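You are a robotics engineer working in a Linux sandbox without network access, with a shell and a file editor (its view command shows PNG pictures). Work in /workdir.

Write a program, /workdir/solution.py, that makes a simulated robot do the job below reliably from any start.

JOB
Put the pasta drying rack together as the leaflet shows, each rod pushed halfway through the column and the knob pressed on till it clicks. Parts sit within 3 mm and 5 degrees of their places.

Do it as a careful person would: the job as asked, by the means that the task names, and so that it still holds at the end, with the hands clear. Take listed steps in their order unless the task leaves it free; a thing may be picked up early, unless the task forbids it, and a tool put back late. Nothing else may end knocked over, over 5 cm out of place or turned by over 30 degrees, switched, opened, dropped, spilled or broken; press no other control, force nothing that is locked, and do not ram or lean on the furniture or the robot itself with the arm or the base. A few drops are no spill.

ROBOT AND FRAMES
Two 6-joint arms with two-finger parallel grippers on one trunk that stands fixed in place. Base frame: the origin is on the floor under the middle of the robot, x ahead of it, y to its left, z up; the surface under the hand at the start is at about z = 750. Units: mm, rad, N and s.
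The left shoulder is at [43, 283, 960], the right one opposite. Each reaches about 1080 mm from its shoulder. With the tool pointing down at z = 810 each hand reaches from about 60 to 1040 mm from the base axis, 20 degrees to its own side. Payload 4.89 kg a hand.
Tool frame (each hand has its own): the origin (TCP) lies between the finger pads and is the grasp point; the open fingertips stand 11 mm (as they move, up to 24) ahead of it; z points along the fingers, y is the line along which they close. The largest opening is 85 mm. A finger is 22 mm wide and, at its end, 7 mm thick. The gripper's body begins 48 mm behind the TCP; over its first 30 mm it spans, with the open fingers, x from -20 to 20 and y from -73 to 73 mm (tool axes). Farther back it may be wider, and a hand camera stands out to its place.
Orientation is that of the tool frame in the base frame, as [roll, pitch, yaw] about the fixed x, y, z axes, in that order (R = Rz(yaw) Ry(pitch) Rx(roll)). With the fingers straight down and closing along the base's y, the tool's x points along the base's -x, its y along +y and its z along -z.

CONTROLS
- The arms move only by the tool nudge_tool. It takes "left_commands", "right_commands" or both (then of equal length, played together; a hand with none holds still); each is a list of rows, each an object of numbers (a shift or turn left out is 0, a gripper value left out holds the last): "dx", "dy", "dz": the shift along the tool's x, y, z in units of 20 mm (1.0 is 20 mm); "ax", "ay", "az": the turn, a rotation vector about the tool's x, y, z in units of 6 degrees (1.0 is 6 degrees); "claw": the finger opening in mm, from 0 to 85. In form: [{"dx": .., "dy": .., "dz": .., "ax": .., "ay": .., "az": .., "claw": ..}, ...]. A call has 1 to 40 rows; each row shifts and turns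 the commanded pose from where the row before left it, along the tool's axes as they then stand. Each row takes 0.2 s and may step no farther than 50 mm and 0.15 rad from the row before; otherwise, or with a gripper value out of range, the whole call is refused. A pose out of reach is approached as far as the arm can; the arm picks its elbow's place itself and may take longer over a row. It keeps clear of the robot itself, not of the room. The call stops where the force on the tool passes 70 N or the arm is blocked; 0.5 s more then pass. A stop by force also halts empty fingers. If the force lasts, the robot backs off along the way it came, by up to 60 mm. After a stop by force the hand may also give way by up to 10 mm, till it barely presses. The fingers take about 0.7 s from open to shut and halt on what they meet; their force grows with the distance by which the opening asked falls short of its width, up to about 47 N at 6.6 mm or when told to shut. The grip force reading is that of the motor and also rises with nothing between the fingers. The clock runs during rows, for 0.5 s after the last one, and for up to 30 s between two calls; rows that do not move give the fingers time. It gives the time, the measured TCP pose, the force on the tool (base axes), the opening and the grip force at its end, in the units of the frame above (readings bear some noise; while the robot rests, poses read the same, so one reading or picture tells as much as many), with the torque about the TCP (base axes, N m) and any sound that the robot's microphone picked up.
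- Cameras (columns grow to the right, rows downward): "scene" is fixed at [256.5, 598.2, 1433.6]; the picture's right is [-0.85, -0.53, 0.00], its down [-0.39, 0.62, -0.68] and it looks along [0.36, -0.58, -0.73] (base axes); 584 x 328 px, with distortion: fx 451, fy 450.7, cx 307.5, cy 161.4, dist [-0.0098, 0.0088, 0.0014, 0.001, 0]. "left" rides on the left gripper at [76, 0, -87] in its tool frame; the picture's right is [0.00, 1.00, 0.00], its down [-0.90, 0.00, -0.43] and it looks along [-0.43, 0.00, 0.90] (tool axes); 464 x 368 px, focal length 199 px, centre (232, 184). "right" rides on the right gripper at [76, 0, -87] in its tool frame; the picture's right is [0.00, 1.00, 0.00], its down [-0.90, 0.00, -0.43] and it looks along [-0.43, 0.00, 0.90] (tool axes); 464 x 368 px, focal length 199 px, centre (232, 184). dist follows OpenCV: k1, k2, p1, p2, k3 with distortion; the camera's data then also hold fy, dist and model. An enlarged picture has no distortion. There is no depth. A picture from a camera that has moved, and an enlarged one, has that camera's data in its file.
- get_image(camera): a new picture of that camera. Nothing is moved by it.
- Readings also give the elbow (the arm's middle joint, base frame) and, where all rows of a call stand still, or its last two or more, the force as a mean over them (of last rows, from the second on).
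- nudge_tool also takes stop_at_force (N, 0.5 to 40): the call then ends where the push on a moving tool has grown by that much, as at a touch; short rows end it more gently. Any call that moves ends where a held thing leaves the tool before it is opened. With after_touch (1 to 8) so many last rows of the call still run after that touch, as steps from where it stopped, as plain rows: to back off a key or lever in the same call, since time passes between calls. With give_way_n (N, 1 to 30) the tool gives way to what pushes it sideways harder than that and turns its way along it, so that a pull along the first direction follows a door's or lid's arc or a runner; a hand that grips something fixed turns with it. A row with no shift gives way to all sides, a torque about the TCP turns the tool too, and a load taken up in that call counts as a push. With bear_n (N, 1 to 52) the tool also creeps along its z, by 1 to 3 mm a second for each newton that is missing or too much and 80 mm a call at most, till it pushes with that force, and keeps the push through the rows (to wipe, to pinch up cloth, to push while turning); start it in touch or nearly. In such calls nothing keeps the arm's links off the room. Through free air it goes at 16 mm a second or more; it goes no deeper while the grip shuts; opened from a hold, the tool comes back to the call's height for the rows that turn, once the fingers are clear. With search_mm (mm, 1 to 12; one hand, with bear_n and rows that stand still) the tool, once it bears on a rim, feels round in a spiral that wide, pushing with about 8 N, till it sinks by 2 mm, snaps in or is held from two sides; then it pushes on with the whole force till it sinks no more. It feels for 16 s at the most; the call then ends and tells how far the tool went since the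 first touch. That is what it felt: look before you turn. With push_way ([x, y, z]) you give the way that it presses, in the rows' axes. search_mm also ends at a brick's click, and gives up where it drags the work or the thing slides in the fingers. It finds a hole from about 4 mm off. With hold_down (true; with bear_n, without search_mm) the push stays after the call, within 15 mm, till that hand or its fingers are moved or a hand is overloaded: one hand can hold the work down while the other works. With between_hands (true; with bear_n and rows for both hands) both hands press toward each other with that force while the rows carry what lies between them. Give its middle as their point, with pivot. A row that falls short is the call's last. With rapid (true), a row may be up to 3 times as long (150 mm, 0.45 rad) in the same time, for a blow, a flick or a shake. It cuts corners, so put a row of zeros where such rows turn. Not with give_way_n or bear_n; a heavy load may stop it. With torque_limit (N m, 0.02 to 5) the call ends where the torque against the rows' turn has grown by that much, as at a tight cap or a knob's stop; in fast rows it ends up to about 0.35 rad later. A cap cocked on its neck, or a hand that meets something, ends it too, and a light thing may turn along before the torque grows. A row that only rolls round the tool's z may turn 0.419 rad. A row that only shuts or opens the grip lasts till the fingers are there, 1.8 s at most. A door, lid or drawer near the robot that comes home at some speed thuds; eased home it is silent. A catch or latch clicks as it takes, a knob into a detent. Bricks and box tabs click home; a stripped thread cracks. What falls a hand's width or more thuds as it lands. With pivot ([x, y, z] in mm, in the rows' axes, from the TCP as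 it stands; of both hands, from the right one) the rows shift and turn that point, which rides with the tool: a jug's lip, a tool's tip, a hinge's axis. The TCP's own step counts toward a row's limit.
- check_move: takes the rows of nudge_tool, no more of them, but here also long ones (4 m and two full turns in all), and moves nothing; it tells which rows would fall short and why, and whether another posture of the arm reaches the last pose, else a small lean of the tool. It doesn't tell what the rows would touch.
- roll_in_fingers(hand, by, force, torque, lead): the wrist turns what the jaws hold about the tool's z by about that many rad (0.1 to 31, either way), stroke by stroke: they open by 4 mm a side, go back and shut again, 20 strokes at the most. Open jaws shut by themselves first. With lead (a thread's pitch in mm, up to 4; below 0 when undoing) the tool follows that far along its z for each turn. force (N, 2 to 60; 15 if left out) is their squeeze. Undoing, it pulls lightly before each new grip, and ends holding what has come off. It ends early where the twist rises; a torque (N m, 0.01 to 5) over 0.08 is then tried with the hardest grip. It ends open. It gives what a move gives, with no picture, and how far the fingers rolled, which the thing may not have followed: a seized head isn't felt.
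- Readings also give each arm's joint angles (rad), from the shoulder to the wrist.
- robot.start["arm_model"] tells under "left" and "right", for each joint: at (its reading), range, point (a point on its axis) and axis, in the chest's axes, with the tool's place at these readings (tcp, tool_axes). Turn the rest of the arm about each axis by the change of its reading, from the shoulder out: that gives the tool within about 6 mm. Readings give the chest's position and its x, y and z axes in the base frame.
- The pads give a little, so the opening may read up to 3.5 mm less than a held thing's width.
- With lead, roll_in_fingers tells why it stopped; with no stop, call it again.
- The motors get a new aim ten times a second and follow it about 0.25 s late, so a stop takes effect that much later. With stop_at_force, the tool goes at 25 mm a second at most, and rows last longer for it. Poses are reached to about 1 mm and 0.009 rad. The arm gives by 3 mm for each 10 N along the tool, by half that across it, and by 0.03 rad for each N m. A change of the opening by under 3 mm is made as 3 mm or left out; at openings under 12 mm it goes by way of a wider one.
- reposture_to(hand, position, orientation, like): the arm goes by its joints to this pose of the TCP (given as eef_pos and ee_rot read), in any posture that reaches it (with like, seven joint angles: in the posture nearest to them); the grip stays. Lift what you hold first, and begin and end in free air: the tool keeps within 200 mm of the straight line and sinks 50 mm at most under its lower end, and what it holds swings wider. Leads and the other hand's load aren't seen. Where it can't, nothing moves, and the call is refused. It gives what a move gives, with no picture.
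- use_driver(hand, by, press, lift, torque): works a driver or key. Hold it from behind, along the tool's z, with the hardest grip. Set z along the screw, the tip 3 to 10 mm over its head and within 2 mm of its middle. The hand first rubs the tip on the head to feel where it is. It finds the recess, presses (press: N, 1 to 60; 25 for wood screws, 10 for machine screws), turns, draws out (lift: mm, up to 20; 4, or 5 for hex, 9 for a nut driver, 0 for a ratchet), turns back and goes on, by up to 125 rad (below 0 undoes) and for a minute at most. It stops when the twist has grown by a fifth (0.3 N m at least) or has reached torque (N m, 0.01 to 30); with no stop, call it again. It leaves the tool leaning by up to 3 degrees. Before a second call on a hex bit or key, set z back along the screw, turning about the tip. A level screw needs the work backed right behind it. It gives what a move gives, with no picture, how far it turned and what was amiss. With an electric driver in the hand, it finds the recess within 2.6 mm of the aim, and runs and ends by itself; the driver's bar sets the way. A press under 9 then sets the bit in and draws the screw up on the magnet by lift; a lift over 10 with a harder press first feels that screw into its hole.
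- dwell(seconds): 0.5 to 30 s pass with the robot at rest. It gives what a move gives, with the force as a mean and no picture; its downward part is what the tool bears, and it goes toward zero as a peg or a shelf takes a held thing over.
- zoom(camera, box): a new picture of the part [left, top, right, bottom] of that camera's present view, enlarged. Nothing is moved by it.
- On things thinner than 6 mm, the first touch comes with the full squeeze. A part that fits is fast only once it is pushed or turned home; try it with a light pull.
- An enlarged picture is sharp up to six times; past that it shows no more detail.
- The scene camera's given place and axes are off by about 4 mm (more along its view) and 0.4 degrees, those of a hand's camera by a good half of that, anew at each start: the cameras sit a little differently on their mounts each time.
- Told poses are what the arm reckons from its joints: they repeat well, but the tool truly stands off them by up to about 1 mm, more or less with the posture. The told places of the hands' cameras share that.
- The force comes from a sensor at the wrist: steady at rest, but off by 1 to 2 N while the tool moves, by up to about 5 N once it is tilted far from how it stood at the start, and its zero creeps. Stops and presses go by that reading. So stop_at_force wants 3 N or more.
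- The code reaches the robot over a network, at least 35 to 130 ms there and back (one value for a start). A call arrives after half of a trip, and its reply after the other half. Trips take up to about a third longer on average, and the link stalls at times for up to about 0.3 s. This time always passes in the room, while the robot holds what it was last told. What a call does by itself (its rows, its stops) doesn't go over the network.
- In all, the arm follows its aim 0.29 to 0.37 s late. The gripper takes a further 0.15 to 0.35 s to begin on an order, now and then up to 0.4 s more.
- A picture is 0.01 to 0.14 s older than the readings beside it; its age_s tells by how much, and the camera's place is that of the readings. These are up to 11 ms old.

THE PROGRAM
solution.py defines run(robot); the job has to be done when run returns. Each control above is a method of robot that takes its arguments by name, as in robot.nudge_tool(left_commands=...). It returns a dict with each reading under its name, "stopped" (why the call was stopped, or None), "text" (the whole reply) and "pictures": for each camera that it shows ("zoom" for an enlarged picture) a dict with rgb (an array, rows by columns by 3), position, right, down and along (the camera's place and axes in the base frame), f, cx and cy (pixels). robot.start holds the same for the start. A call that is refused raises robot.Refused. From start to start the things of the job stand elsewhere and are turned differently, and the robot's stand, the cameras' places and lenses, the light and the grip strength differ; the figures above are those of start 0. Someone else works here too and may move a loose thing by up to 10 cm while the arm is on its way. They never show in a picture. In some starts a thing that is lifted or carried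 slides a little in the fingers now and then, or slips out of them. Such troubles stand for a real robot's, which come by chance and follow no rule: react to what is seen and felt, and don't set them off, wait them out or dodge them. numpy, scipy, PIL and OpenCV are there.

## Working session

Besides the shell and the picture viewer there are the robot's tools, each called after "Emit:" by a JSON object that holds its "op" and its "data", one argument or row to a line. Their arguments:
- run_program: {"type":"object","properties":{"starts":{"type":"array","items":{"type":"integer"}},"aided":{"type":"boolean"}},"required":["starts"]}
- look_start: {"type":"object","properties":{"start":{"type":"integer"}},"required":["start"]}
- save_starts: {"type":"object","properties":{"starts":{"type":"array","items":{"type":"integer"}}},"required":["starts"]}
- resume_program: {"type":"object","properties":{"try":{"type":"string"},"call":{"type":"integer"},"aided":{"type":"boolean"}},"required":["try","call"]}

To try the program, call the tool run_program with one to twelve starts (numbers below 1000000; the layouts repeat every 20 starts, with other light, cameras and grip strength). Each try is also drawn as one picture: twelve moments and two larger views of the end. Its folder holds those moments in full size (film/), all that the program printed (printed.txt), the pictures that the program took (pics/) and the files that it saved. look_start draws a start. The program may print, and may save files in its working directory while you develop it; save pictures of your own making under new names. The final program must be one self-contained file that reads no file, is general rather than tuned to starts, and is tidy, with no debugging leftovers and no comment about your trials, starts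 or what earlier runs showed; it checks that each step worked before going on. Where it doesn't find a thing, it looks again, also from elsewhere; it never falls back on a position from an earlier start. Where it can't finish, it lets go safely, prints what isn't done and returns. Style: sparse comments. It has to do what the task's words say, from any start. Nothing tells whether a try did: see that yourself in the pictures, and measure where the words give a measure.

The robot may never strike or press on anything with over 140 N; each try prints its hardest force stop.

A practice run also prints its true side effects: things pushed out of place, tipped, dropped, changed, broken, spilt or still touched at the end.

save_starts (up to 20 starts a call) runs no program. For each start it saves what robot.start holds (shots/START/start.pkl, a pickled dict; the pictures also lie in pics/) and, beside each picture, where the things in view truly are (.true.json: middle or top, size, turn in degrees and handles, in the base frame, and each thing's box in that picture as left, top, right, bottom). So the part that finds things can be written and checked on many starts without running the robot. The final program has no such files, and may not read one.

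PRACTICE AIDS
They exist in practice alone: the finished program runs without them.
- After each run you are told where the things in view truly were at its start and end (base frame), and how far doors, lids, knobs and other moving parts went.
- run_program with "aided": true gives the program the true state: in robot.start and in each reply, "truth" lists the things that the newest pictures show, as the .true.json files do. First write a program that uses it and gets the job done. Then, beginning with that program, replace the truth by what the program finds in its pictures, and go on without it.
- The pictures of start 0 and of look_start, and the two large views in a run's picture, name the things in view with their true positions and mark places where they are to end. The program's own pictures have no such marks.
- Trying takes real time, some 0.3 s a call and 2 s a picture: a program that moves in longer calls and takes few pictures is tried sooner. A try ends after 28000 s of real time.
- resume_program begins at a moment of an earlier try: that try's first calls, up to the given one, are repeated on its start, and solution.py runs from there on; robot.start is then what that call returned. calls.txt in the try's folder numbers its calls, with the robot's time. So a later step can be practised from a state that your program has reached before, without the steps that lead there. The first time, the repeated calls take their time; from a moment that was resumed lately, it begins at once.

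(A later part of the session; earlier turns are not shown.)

```bash
cd /workdir/dev && ls && wc -l m*.py dbg.py && cat m0_head.py m1_parts.py m2_arm.py
```

```text
bak15
bak22
bak23
base0.py
build.sh
core.py
dbg.py
e1.py
ed.py
fits.py
g10.py
g2.py
g3.py
g4.py
g5.py
g6.py
g7.py
g8.py
g9.py
geo.py
grip.pkl
h1.py
h10.py
h11.py
h2.py
h3.py
h4.py
h5.py
h6.py
h7.py
h8.py
h9.py
k59.py
lint.py
m0_head.py
m1_parts.py
m2_arm.py
m3_vision.py
m4_hand.py
m5_job.py
m5_old.txt
mock.py
mont.py
o1.py
o2.py
o3.py
o4.py
o5.py
o6.py
o7.py
o8.py
off.py
p1.py
p2.py
p3.py
peek.py
rp.py
seg.py
show.sh
sm.py
t1.py
t2.py
t3.py
tA.py
tC.py
tD.py
tH.py
tW.py
tb.py
   94 m0_head.py
  130 m1_parts.py
  160 m2_arm.py
  357 m3_vision.py
  268 m4_hand.py
  878 m5_job.py
   31 mock.py
   11 mont.py
   87 dbg.py
 2016 total
"""Assembles the pasta drying rack: column into the foot, six rods from the bottom up, then the knob."""
from contextlib import suppress
from copy import copy
from functools import partial
from itertools import product

import cv2
import numpy as np
from scipy import ndimage
from scipy.spatial.distance import cdist
from scipy.spatial.transform import Rotation

X, Y, Z = np.eye(3)


def unit(v):
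    v = np.asarray(v, float)
    return v / np.maximum(np.linalg.norm(v, axis=-1, keepdims=True), 1e-12)


def rot(vector):
    return Rotation.from_rotvec(vector).as_matrix()


def rotvec(matrix):
    return Rotation.from_matrix(matrix).as_rotvec()


def heading(angle):
    return np.array([np.cos(angle), np.sin(angle), 0.0])


def slanted(slant, bearing):
    return np.cos(slant) * Z + np.sin(slant) * heading(bearing)


def circle(count):
    return np.arange(count) * 2 * np.pi / count


def azimuth(v):
    return float(np.arctan2(v[1], v[0]))


def wrap(angle, period=2 * np.pi):
    return (angle + period / 2) % period - period / 2


def between(a, b):
    return float(np.arccos(np.clip(unit(a) @ unit(b), -1, 1)))


def frame(z, x):
    z = unit(z)
    x = unit(x - z * (x @ z))
    return np.c_[x, np.cross(z, x), z]


norm, rad = np.linalg.norm, np.radians


class Pose:
    def __init__(self, p=(0, 0, 0), R=None):
        self.p = np.array(p, float)
        self.R = np.eye(3) if R is None else np.array(R, float)
        self.x, self.y, self.z = self.R.T

    def __matmul__(self, other):
        return Pose(self(other.p), self.R @ other.R)

    def __call__(self, points):
        return np.asarray(points, float) @ self.R.T + self.p

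    def __add__(self, shift):
        return Pose(self.p + shift, self.R)

    def inv(self):
        return Pose(-self.p @ self.R, self.R.T)

    def back(self, distance):
        return self + -distance * self.z

    def apart(self, other, lever=100.0):
        return norm(self.p - other.p) + lever * norm(rotvec(self.R @ other.R.T))

    def turned(self, vector, about):
        turn = rot(vector)
        return Pose(about + turn @ (self.p - about), turn @ self.R)

    def nudged(self, six):
        return self @ Pose(six[:3], rot(six[3:6]))

    def toward(self, other, share):
        return Pose(self.p + share * (other.p - self.p), rot(share * rotvec(other.R @ self.R.T)) @ self.R)


# ---------------------------------------------------------------- parts
# Turned parts have their axis along z. The column's origin is its shoulder, the foot's the mouth of its mortise.

TABLE = 750.0
FOOT_HALF, FOOT_THICK = 85.0, 24.0
MORTISE_ENDS = np.array([[(x, y, 0) for x in (-9.5, -8.5, 8.5, 9.5)] for y in range(-5, 6)])
COLUMN_RADIUS, COLUMN_TOP, PEG, TENON = 17.0, 260.0, 9.0, 20.0
ROD_HALF, ROD_RADIUS, ROD_RINGS, HOLE_RADIUS = 150.0, 5.0, 21.0, 5.25
HOLES = [Pose([0, 0, 140 + 20 * k], frame(heading(rad(105 + 30 * k)), Z)) for k in range(6)]
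KNOB_BASE, KNOB_LYING = 19.0, rad(80)
KNOB_SEAT = Pose((COLUMN_TOP + KNOB_BASE) * Z)

COLUMN_PROFILE = np.array([(0, 0), (0, 17), (260, 17), (260, 5), (269, 4.8), (269, 0)])
ROD_PROFILE = np.array([(-150, 0), (-150, 3.2), (-145.5, 5), (145.5, 5), (150, 3.2), (150, 0)])
KNOB_PROFILE = np.array([(-19, 0), (-19, 13), (-11, 13), (-11, 12), (-7.5, 14.3), (-3, 16), (3.5, 16),
                         (9.5, 12.8), (14, 8.2), (14, 0)])
TRAY_RAILS, TRAY_PITCH = 90.0, 40.0
LEAFLET_HALF, LEAFLET_SLOPE = 210.0, np.array([136.0, 0, 265.0])

MOUNT = Pose([75.8, 0, -86.6], frame(np.array([-0.4303, 0, 0.9027]), Y))
OPEN_GRIPPER_EDGES = np.array([
    (4.9, -42.5, 11.05, -6.4, -42.5, 11.0), (-10.25, -42.5, 6.6, -10.3, -42.5, -24.5),
    (9.6, -48.6, 10.4, 9.85, -44.7, 9.5), (16.7, -28.65, -49.5, 16.5, -20.4, -59.05),
    (10.15, -14.3, -47.8, 10.15, -7.8, -47.8), (10.3, -6.4, -48.3, 10.1, -1.05, -49.65),
    (7.6, -55.4, -5.3, 7.7, -55.4, -20.75), (7.3, -62.35, -31.35, 6.9, -68.05, -32.85),
    (12.4, -72.8, -36.9, 12.55, -73.45, -40.0), (11.05, -49.1, 6.8, 11.05, -49.15, 1.5)])


# An outline has one row for each edge point that the eye sees: its place, its tangent,
# and 1 where it belongs to a telling feature (an end, a hole) rather than to a long side.

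def straight(a, b, spacing=5.0, telling=0):
    a, b = np.asarray(a, float), np.asarray(b, float)
    count = max(int(norm(b - a) / spacing), 2)
    points = a + np.outer((np.arange(count) + 0.5) / count, b - a)
    return np.c_[points, np.tile(np.r_[unit(b - a), telling], (count, 1))]


def ring(z, radius, count=36):
    out = np.array([heading(a) for a in circle(count)])
    return np.c_[radius * out + z * Z, np.cross(Z, out), np.ones(count)]


def turned_outline(profile, eye, spacing):
    normals = unit(np.diff(profile, axis=0)[:, ::-1] * [-1, 1])
    parts = []
    for i, (nz, nr) in enumerate(normals):
        (z0, r0), (z1, r1) = profile[i:i + 2]
        graze = (nr * r0 - nz * (eye[2] - z0)) / max(nr * norm(eye[:2]), 1e-9)
        if abs(graze) < 1:
            for side in (-1, 1):
                out = heading(azimuth(eye) + side * np.arccos(graze))
                parts.append(straight(r0 * out + z0 * Z, r1 * out + z1 * Z, spacing, z1 - z0 < 20))
        pz, pr = normals[i - 1]
        if i and pr * nz - pz * nr > 0:
            rim = ring(z0, r0)
            outward = rim[:, :2] @ eye[:2] / r0 - r0
            before, after = pr * outward + pz * (eye[2] - z0) > 0, nr * outward + nz * (eye[2] - z0) > 0
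            parts.append(rim[before | after if pr * nr + pz * nz < 0.2 else before ^ after])
    outline = np.vstack(parts)
    sight = outline[:, None, :3] + unit(eye - outline[:, :3])[:, None] * np.arange(1.0, 36, 1.5)[:, None]
    solid = np.interp(sight[..., 2], *profile.T, left=0, right=0)
    return outline[(norm(sight[..., :2], axis=-1) > solid - 0.1).all(1)]


def rod_outline(eye):
    return turned_outline(ROD_PROFILE, eye, 4.0)


def rod_sides(eye):
    outline = rod_outline(eye)
    return outline[np.abs(outline[:, 2]) < ROD_HALF - 10]


def ringed_outline(eye, spacing=4.0):
    rings = np.vstack([ring(side * ROD_RINGS, ROD_RADIUS) for side in (-1, 1)])
    return np.vstack([turned_outline(ROD_PROFILE, eye, spacing), rings[unit(rings[:, :2]) @ unit(eye[:2]) > 0.5]])


def rod_tail(eye):
    outline = ringed_outline(eye, 2.0)
    return outline[norm(outline[:, :3] - eye, axis=1) < 125]


def spokes_outline(eye):
    parts = [(hole, rod_outline(hole.inv()(eye))) for hole in HOLES]
    return np.vstack([np.c_[hole(rows[:, :3]), rows[:, 3:6] @ hole.R.T, rows[:, 6]][np.abs(rows[:, 2]) > 50]
                      for hole, rows in parts])


def knob_height(axis):
    return (KNOB_PROFILE @ [-axis[2], norm(axis[:2])]).max()


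def knob_outline(eye):
    outline = turned_outline(KNOB_PROFILE, eye, 2.0)
    return np.vstack([outline, ring(-KNOB_BASE, 5.2, 16)]) if unit(eye + KNOB_BASE * Z)[2] < -0.4 else outline


def shaft_outline(eye):
    return turned_outline(COLUMN_PROFILE, eye, 4.0)


def column_outline(eye):
    parts = [shaft_outline(eye)]
    for hole in HOLES:
        for side in (-1, 1):
            rim = ring(0, HOLE_RADIUS, 24)
            rim[:, 2] = side * np.sqrt(COLUMN_RADIUS ** 2 - rim[:, 1] ** 2)
            points = hole(rim[:, :3])
            rim[:, :6] = np.c_[points, unit(np.roll(points, 1, 0) - np.roll(points, -1, 0))]
            parts.append(rim[(unit(points * [1, 1, 0]) * unit(eye - points)).sum(1) > 0.4])
    return np.vstack(parts)


def foot_outline(eye):
    parts = []
    for out in (X, Y, -X, -Y):
        middle, along = (FOOT_HALF - 0.3) * out, (FOOT_HALF - 4) * np.cross(Z, out)
        if eye @ out > FOOT_HALF:
            middle = middle - FOOT_THICK * Z
        parts.append(straight(middle - along, middle + along, telling=1))
    return np.vstack(parts)


def gripper_outline(eye):
    edges = np.vstack([OPEN_GRIPPER_EDGES, OPEN_GRIPPER_EDGES * [1, -1, 1, 1, -1, 1]])
    return np.vstack([straight(*MOUNT.inv()(edge.reshape(2, 3)), norm(edge[3:] - edge[:3]) / 8.5, 1) for edge in edges])


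# ---------------------------------------------------------------- arms

UPPER, FORE, WRIST_SIDE, WRIST_OUT, TOOL = 425.0, 392.0, 134.0, 100.0, 242.0
DOWN = frame(-Z, -X)


class Trouble(Exception):
    pass


class Lost(Trouble):
    """A part has left the fingers."""


class Cramped(Trouble):
    """There is no room or reach for a move."""


class Solid:
    berth = 12.0


class Box(Solid):
    def __init__(self, pose, half):
        self.into, self.half = pose.inv(), np.asarray(half, float)

    def distance(self, points):
        over = np.moveaxis(np.abs(self.into(points)) - self.half, -1, 0).copy()
        return norm(np.maximum(over, 0), axis=0) + np.minimum(over.max(0), 0)


class Capsule(Solid):
    def __init__(self, ends, radius):
        self.ends, self.radius = ends, radius

    def distance(self, points):
        points, way = points - self.ends[0], self.ends[1] - self.ends[0]
        aside = points - np.clip(points @ way / (way @ way), 0, 1)[..., None] * way
        return np.sqrt(aside ** 2 @ np.ones(3)) - self.radius


class Balls(Solid):
    def __init__(self, centres, radii):
        self.centres, self.radii = centres.reshape(-1, 3), np.broadcast_to(radii, centres.shape[:-1]).ravel()

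    def distance(self, points):
        return (cdist(points.reshape(-1, 3), self.centres) - self.radii).min(1).reshape(points.shape[:-1])


def beads(a, b, radius, count):
    return np.c_[np.linspace(a, b, count), np.full(count, radius)]


def fingertip(opening):
    return np.sqrt(57.0 ** 2 - (opening / 2 - 6) ** 2) - 33


def gripper_balls(opening):
    y, tip = opening / 2, fingertip(opening)
    half = [(x, y + 4, tip - d, 5.5) for x in (-6, 6) for d in (5, 12)]
    half += [(0, y + 7, tip - 24, 11), (0, y + 10, tip - 38, 14), (0, y + 20, tip - 52, 17),
             (0, y / 2 + 38, tip / 2 - 60, 17), (0, 52, -70, 17), (0, 22, -66, 21), (0, 22, -90, 22)]
    half = np.array(half, float)
    middle = [(0, 0, -64, 19), (83, 0, -101, 23), (55, 0, -116, 11)]
    return np.vstack([half, half * [1, -1, 1, 1], middle, beads([0, 0, -130], [0, 0, -260], 45, 6)])


class Arm:
    """Kinematics of one arm, with the elbow up and the wrist unflipped."""

    def __init__(self, name, start):
        model = start["arm_model"][name]
        self.side = 1 if name == "right" else -1
        self.base = np.array(start["chest position"]) + model["point"][0]
        self.low, self.high = (np.delete(model["range"], 2, axis=0) + [0.08, -0.08]).T
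        self.low[2], self.low[4], self.high[4] = 0.3, 0.25, 2.75

    def forward(self, q):
        q = np.atleast_2d(q)
        turn = self.side * q[:, 0]
        out = np.c_[np.cos(turn), np.sin(turn), 0 * turn]
        inward = self.side * np.cross(Z, out)

        def pitched(angle):
            return np.sin(angle)[:, None] * out + np.cos(angle)[:, None] * Z

        pitch = q[:, 1] + q[:, 2] - q[:, 3] + np.pi / 2
        link = pitched(pitch)
        elbow = self.base + UPPER * pitched(q[:, 1])
        wrist = elbow + FORE * pitched(q[:, 1] + q[:, 2])
        knuckle = wrist + WRIST_SIDE * inward
        z = np.sin(q[:, 4:5]) * pitched(pitch + np.pi / 2) + np.cos(q[:, 4:5]) * inward
        x = -np.cos(q[:, 5:]) * link - self.side * np.sin(q[:, 5:]) * np.cross(z, link)
        limbs = [(self.base + 138 * inward, elbow + 138 * inward, 66, 7), (elbow, wrist, 52, 8),
                 (wrist - 15 * inward, knuckle, 46, 4), (knuckle - 20 * link, knuckle + 60 * link, 46, 3)]
        centres = np.concatenate([np.linspace(a, b, n, axis=1) for a, b, _, n in limbs], axis=1)
        radii = np.concatenate([np.full(n, r) for _, _, r, n in limbs])
        return knuckle + WRIST_OUT * link + TOOL * z, np.stack([x, np.cross(z, x), z], axis=2), centres, radii

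    def poses(self, q):
        return [Pose(p, R) for p, R in zip(*self.forward(q)[:2])]

    def solve(self, pose):
        d = pose.p - TOOL * pose.z - self.base
        if norm(d[:2]) < WRIST_SIDE + 60:
            return None
        turn = azimuth(d) - np.arcsin(self.side * WRIST_SIDE / norm(d[:2]))
        out, inward = heading(turn), self.side * heading(turn + np.pi / 2)
        pitch = np.arctan2(pose.z @ out, pose.z[2]) - np.pi / 2
        link = np.sin(pitch) * out + np.cos(pitch) * Z
        r, h = (d - WRIST_OUT * link) @ out, (d - WRIST_OUT * link)[2]
        bend = (r * r + h * h - UPPER ** 2 - FORE ** 2) / (2 * UPPER * FORE)
        if abs(bend) >= 1:
            return None
        q3 = np.arccos(bend)
        q2 = np.arctan2(r, h) - np.arctan2(FORE * np.sin(q3), UPPER + FORE * bend)
        q = np.array([self.side * turn, q2, q3, wrap(q2 + q3 + np.pi / 2 - pitch - 1.8) + 1.8,
                      between(pose.z, inward), self.side * np.arctan2(link @ pose.y, -link @ pose.x)])
        return q if self.allows(q) else None

    def allows(self, q):
        return bool(np.all((q > self.low) & (q < self.high)))

    def solve_all(self, poses):
        path = []
        for pose in poses:
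            q = self.solve(pose)
            if q is None or (path and np.abs(q - path[-1]).max() > 1.0):
                return None
            path.append(q)

    def balls(self, q, carried):
        p, R, centres, radii = self.forward(q)
        hand = p[:, None] + np.einsum("nij,kj->nki", R, carried[:, :3])
        return np.concatenate([centres, hand], axis=1), np.r_[radii, carried[:, 3]]

    @staticmethod
    def strain(q):
        q = np.atleast_2d(q)
        worst = (np.maximum(0.9 - q[:, 2], 0) + np.maximum(q[:, 2] - 2.5, 0)
                 + np.maximum(np.abs(q[:, 4] - 1.45) - 0.9, 0) + np.maximum(np.abs(q[:, 5]) - 2.6, 0))
        return float(worst.max())


def line(a, b, step, turn=0.12):
    count = int(np.ceil(max(norm(b.p - a.p) / step, norm(rotvec(b.R @ a.R.T)) / turn, 1e-6)))
    return [a.toward(b, (i + 1) / count) for i in range(count)]


def as_rows(start, poses):
    rows = []
    for pose in poses:
        step = start.inv() @ pose
        values = np.r_[step.p / 20, np.degrees(rotvec(step.R)) / 6]
        rows.append(dict(zip(("dx", "dy", "dz", "ax", "ay", "az"), map(float, values))))
        start = pose
    return rows
```

```bash
cd /workdir/dev && cat m4_hand.py
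```

```text
# ---------------------------------------------------------------- hands

class Part:
    """A kind of part: its outline, its width in the fingers, its bulk as balls and how it looks from above."""

    def __init__(self, name, outline, width, balls, bar=None):
        self.name, self.outline, self.width, self.balls, self.bar = name, outline, width, balls, bar
        self.middle = balls[:, :3].mean(0)

    def at(self, pose):
        return Balls(pose(self.balls[:, :3]), self.balls[:, 3])

    def solid(self, pose):
        return Capsule(pose(self.balls[[0, -1], :3]), self.balls[0, 3])


ROD_REST, COLUMN_REST = TABLE + 25, TABLE + 33
FOOT = Part("foot", foot_outline, 170, np.zeros((1, 4)), (TABLE + FOOT_THICK, 170, 170))
COLUMN = Part("column", column_outline, 34, beads(-3 * Z, 252 * Z, 17, 24), (COLUMN_REST, 275, 34))
ROD = Part("rod", rod_outline, 10, beads(-145 * Z, 145 * Z, 5, 42), (ROD_REST, 300, 10))
KNOB = Part("knob", knob_outline, 32, beads(-3 * Z, 0 * Z, 16, 2))
CLUTTER = Box(Pose([800, 0, TABLE]), [600, 900, 50])
APPROACH, LIFT, SPARE, ARM_BERTH = 60.0, 55 * Z, 18.0, 30.0
BEZIER = np.array([((1 - t) ** 3, 3 * t * (1 - t) ** 2, 3 * t * t * (1 - t), t ** 3) for t in np.linspace(0, 1, 41)])


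def berths(things):
    return np.array([[thing.berth] for thing in things + [Solid]])


class Hand:
    def __init__(self, cell, name):
        self.cell, self.name, self.arm = cell, name, Arm(name, cell.reading)
        self.aim = self.haven = self.pose
        self.plain, self.mount = cell.reading["pictures"][name], MOUNT
        self.other = self.part = self.held = self.source = self.pinch = None

    def read(self, key):
        return np.array(self.cell.reading[f"{self.name}_{key}"], float)

    @property
    def pose(self):
        return Pose(self.read("eef_pos"), Rotation.from_euler("xyz", self.read("ee_rot")).as_matrix())

    @property
    def joints(self):
        return np.delete(self.read("joint angles"), 2)

    @property
    def opening(self):
        return float(np.clip(self.read("grip_width"), 0, 85))

    def shape(self, part=None, held=None):
        part, held = part or self.part, held or self.held
        if part is None:
            return gripper_balls(self.opening)
        return np.vstack([gripper_balls(part.width), np.c_[held(part.balls[:, :3]), part.balls[:, 3]]])

    def bulk(self, poses=None, shape=None):
        path = self.joints if poses is None else self.arm.solve_all(poses)
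        return Balls(*self.arm.balls(path, self.shape() if shape is None else shape))

    def obstacles(self, skip=()):
        things = {**self.cell.things, "arm": self.other.bulk()}
        things["arm"].berth = ARM_BERTH
        return [thing for name, thing in things.items() if not name.startswith(tuple(skip))]

    def gaps(self, path, shape, things):
        """For each thing, and for the arm itself, the free room at each posture."""
        centres, radii = self.arm.balls(path, shape)
        gaps = [(thing.distance(centres) - 1.15 * radii).min(1) for thing in things]
        front = np.flatnonzero(shape[:, 2] > -140) - len(shape)
        own = norm(centres[:, front, None] - centres[:, None, :14], axis=-1) - radii[front, None] - radii[:14]
        return np.array(gaps + [own.min((1, 2))])

    def cost(self, poses, shape, things):
        path = self.arm.solve_all(poses)
        if path is None:
            return np.inf
        gaps = self.gaps(path, shape, things) / berths(things)
        return np.inf if gaps.min() < 0 else 2 * self.arm.strain(path) + np.exp(-gaps.min(1)).sum()

    def detour(self, pose):
        q = self.arm.solve(pose)
        return np.inf if q is None else 0.1 * norm(q - self.joints)

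    def rate(self, path, shape, things):
        """By how much the path lacks room, its price, and how crowded each of its postures is."""
        gaps, (p, R) = self.gaps(path, shape, things), self.arm.forward(path)[:2]
        steps = norm(np.diff(p, axis=0), axis=1)
        gone = np.r_[0, np.cumsum(steps)]
        needed = np.minimum(gaps[:, :1] + 0.2 * gone, gaps[:, -1:] + 0.2 * (gone[-1] - gone)) - 2
        lack = np.maximum(np.minimum(needed, 1.5 * berths(things)) - gaps, 0).max(1).sum()
        risk = crowding = np.exp(-np.maximum(gaps, 0) / berths(things)).sum(0)
        if self.part:
            risk = crowding + self.cell.fall_risk(p + R @ self.held(self.part.middle))
        price = (risk[1:] + 0.1) @ (steps / 100 + norm(np.diff(path, axis=0), axis=1))
        return lack + 1000 * (not self.arm.allows(path[1:])), price, crowding

    def route(self, goal):
        """A curve in joint angles that keeps well off everything, and what is carried over the table."""
        ends = [self.arm.solve(self.aim), self.arm.solve(goal)]
        if ends[0] is None:
            ends[0] = self.joints
        if ends[1] is None:
            raise Cramped(f"the {self.name} arm cannot reach there")
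        shape, things, random = self.shape(), self.obstacles() + [CLUTTER], self.cell.random

        def swerve(q, boldness):
            via = self.arm.poses(q + random.normal(0, 0.3 * boldness, 6) * [0.5, 0.4, 0.5, 1, 1, 1])[0]
            lifted = self.arm.solve(via + random.uniform(0, 300) * np.sqrt(boldness) * Z)
            return q if lifted is None else q + (lifted - q) * random.uniform(1, 1 + boldness)

        vias, (lack, price, crowding) = ends, (np.inf, np.inf, None)
        for count in range(900):
            if count > 40 and count % 2:
                tried = vias + random.normal(0, random.uniform(0.03, 0.25), (2, 6))
            else:
                tried = [swerve(q, min(count / 40, 1)) for q in ends]
            rating = self.rate(BEZIER @ [ends[0], *tried, ends[1]], shape, things)
            if rating[:2] < (lack, price):
                vias, (lack, price, crowding) = tried, rating
            if not lack and (count > (240 if self.part else 90) or crowding.mean() < 0.05 and not self.part):
                return BEZIER @ [ends[0], *vias, ends[1]], crowding
        raise Cramped(f"no free way for the {self.name} arm")

    def send(self, rows, **options):
        self.cell.reading = self.cell.robot.nudge_tool(**{f"{self.name}_commands": rows}, **options)
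        self.cell.sounds += str(self.cell.reading.get("heard") or "")
        if self.cell.reading["stopped"]:
            self.other.settle()
        return not self.cell.reading["stopped"]

    def settle(self):
        if self.pose.apart(self.aim) > 3:
            self.aim = self.pose

    def play(self, poses, **options):
        poses = poses + poses[-1:] * 2
        for first in range(0, len(poses), 40):
            batch = poses[first:first + 40]
            if not self.send(as_rows(self.aim, batch), **options):
                passed = [pose for a, b in zip([self.aim] + batch, batch) for pose in [a] + line(a, b, 0.5, 0.005)]
                self.aim = min(passed, key=self.pose.apart)
                self.check_grip()
                return False
            self.aim = batch[-1]
        self.check_grip()
        return True

    def slide(self, goal, step=12.0, feel=None):
        """Straight move. With feel it ends at that force and tells whether it got through."""
        if feel:
            return self.play(line(self.aim, goal, min(step, 5.0), 0.04), stop_at_force=feel)
        if not self.play(line(self.aim, goal, step, 0.06)):
            raise Trouble(f"the {self.name} arm was stopped")
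        return True

    def travel(self, goal):
        path, crowding = self.route(goal)
        poses = self.arm.poses(path)
        effort = [max(norm(b.p - a.p) / 36, norm(rotvec(b.R @ a.R.T)) / 0.12) for a, b in zip(poses, poses[1:])]
        effort = np.r_[0, np.cumsum(effort * np.clip(1 + 3 * crowding[1:], 1.5 if self.part else 1, 2))]
        count = int(effort[-1]) + 4
        pace = np.cumsum(np.minimum(np.minimum(np.arange(count) + 1, count - np.arange(count)), 4))
        marks = np.interp(pace[:-1] / pace[-1] * effort[-1], effort, np.arange(len(poses)))
        steps = [poses[int(m)].toward(poses[min(int(m) + 1, len(poses) - 1)], m % 1) for m in marks]
        try:
            arrived = self.play(steps + [goal])
        finally:
            self.settle()
            self.haven = self.aim
        if not arrived or self.pose.apart(goal) > 25:
            raise Trouble(f"the {self.name} arm did not get through")

    def bring(self, point, target, along=None):
        """Shifts until that point of the tool reads as at the target, since the arm follows its aim only coarsely."""
        for _ in range(3):
            miss = target - self.pose(point)
            if along is not None:
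                miss = (miss @ along) * along
            if norm(miss) < 0.7:
                return
            self.slide(self.aim + 0.8 * miss)

    def claw(self, opening):
        if opening:
            self.part = None
        if abs(opening - self.opening) > 3:
            self.send([{"claw": opening}, {}, {}])

    def release(self, part):
        self.claw(part.width + SPARE)
        self.haven = self.aim.back(APPROACH)
        self.slide(self.haven)

    def grips(self, part):
        return -4.5 < self.opening - part.width < 3

    def check_grip(self):
        if self.part and not self.grips(self.part):
            part, self.part = self.part, None
            self.cell.note_dropped(part, self.pose(self.held(part.middle)))
            raise Lost(f"the {part.name} has slipped out of the fingers")

    def find_held(self, views, outline, play, swings):
        """Where the part is now, and how sure that is: it may have slid, or swung about the line between the pads."""
        grip, results = self.pose.back(-12), []
        for swing, slide, turn in [(0, 3, 2)] + [(swing, 15, 8) for swing in swings]:
            guess = (self.pose @ self.held).turned(rad(swing) * grip.y, grip.p)
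            pose, _ = search(views, outline, guess, (slide, 1.2, slide, play, turn, play), grip, 1500)
            pose, quality = fit(views, outline, pose, (3, 0.6, 3, play, 2 + play, play), grip, 300)
            results.append((pose, quality - 0.002 * abs(swing) - 0.003 * slide))
        return best(results)

    def park(self):
        rest = Pose([480, -480 * self.arm.side, 1080], DOWN)
        if self.pose.apart(rest) > 10:
            self.travel(rest)

    def picture(self):
        self.plain = self.cell.robot.get_image(camera=self.name)["pictures"][self.name]
        return self.plain

    def view(self, picture):
        blockers = {name: part.at(self.cell.rack @ pose) for name, (part, pose) in self.cell.fitted.items()}
        blockers["arm"] = self.other.bulk(shape=gripper_balls(self.other.opening))
        return View(picture, self.pose, self.mount, self.opening, blockers)

    def look(self):
        return self.view(self.picture())

    def zoom(self, points, margin):
        view, points = self.view(self.plain), np.atleast_2d(points)
        uv = np.clip(view.project(points), 0, view.size)
        extent = np.ptp(uv, axis=0) + 2 * margin * view.scale(points.mean(0))
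        half = view.size * np.clip((extent / view.size).max(), 1 / 6, 1) / 2
        middle = np.clip((uv.min(0) + uv.max(0)) / 2, half, view.size - half)
        box = [int(round(edge)) for edge in np.r_[middle - half, middle + half]]
        return self.view(self.cell.robot.zoom(camera=self.name, box=box)["pictures"]["zoom"])

    def calibrate(self, pictures):
        views = [GripperView(picture, Pose(), MOUNT, 85) for picture in pictures]
        seen, _ = fit(views, gripper_outline, MOUNT, (5, 5, 9, 0.35, 0.35, 0.35), count=3000)
        self.mount = MOUNT @ seen.inv() @ MOUNT

    def peer(self, points, distance, slants=(0, 20, 35), bearings=circle(8), elsewhere=False):
        """Takes the camera to where it has the points in the clear part of its picture."""
        if self.pinch:
            self.cell.unsteady()
        things, shape, options = self.obstacles() + [CLUTTER], gripper_balls(85), []
        screens = self.obstacles(skip=("table", "foot", "board", "tray", "rod", "knob", "fitted"))
        points = np.atleast_2d(points)
        for slant in rad(slants):
            for bearing in bearings if slant else [0]:
                way = slanted(slant, bearing)
                eye = points.mean(0) + distance * way
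                sights = np.linspace(points, eye, 40)[5:]
                hidden = np.min([thing.distance(sights) for thing in screens], axis=(0, 1)) < 20
                price = abs(slant - rad(slants[0])) + hidden.sum() + 2 * (elsewhere and norm(eye - self.pose(MOUNT.p)) < 120)
                for spin in circle(8):
                    R = frame(-way, heading(spin)) @ rot(Y * rad(10))
                    pose = Pose(eye - R @ MOUNT.p, R)
                    options.append((price + self.detour(pose) + self.cost([pose], shape, things), pose))
        self.travel(self.cell.cheapest(options, "to look from"))
        self.claw(85)
```

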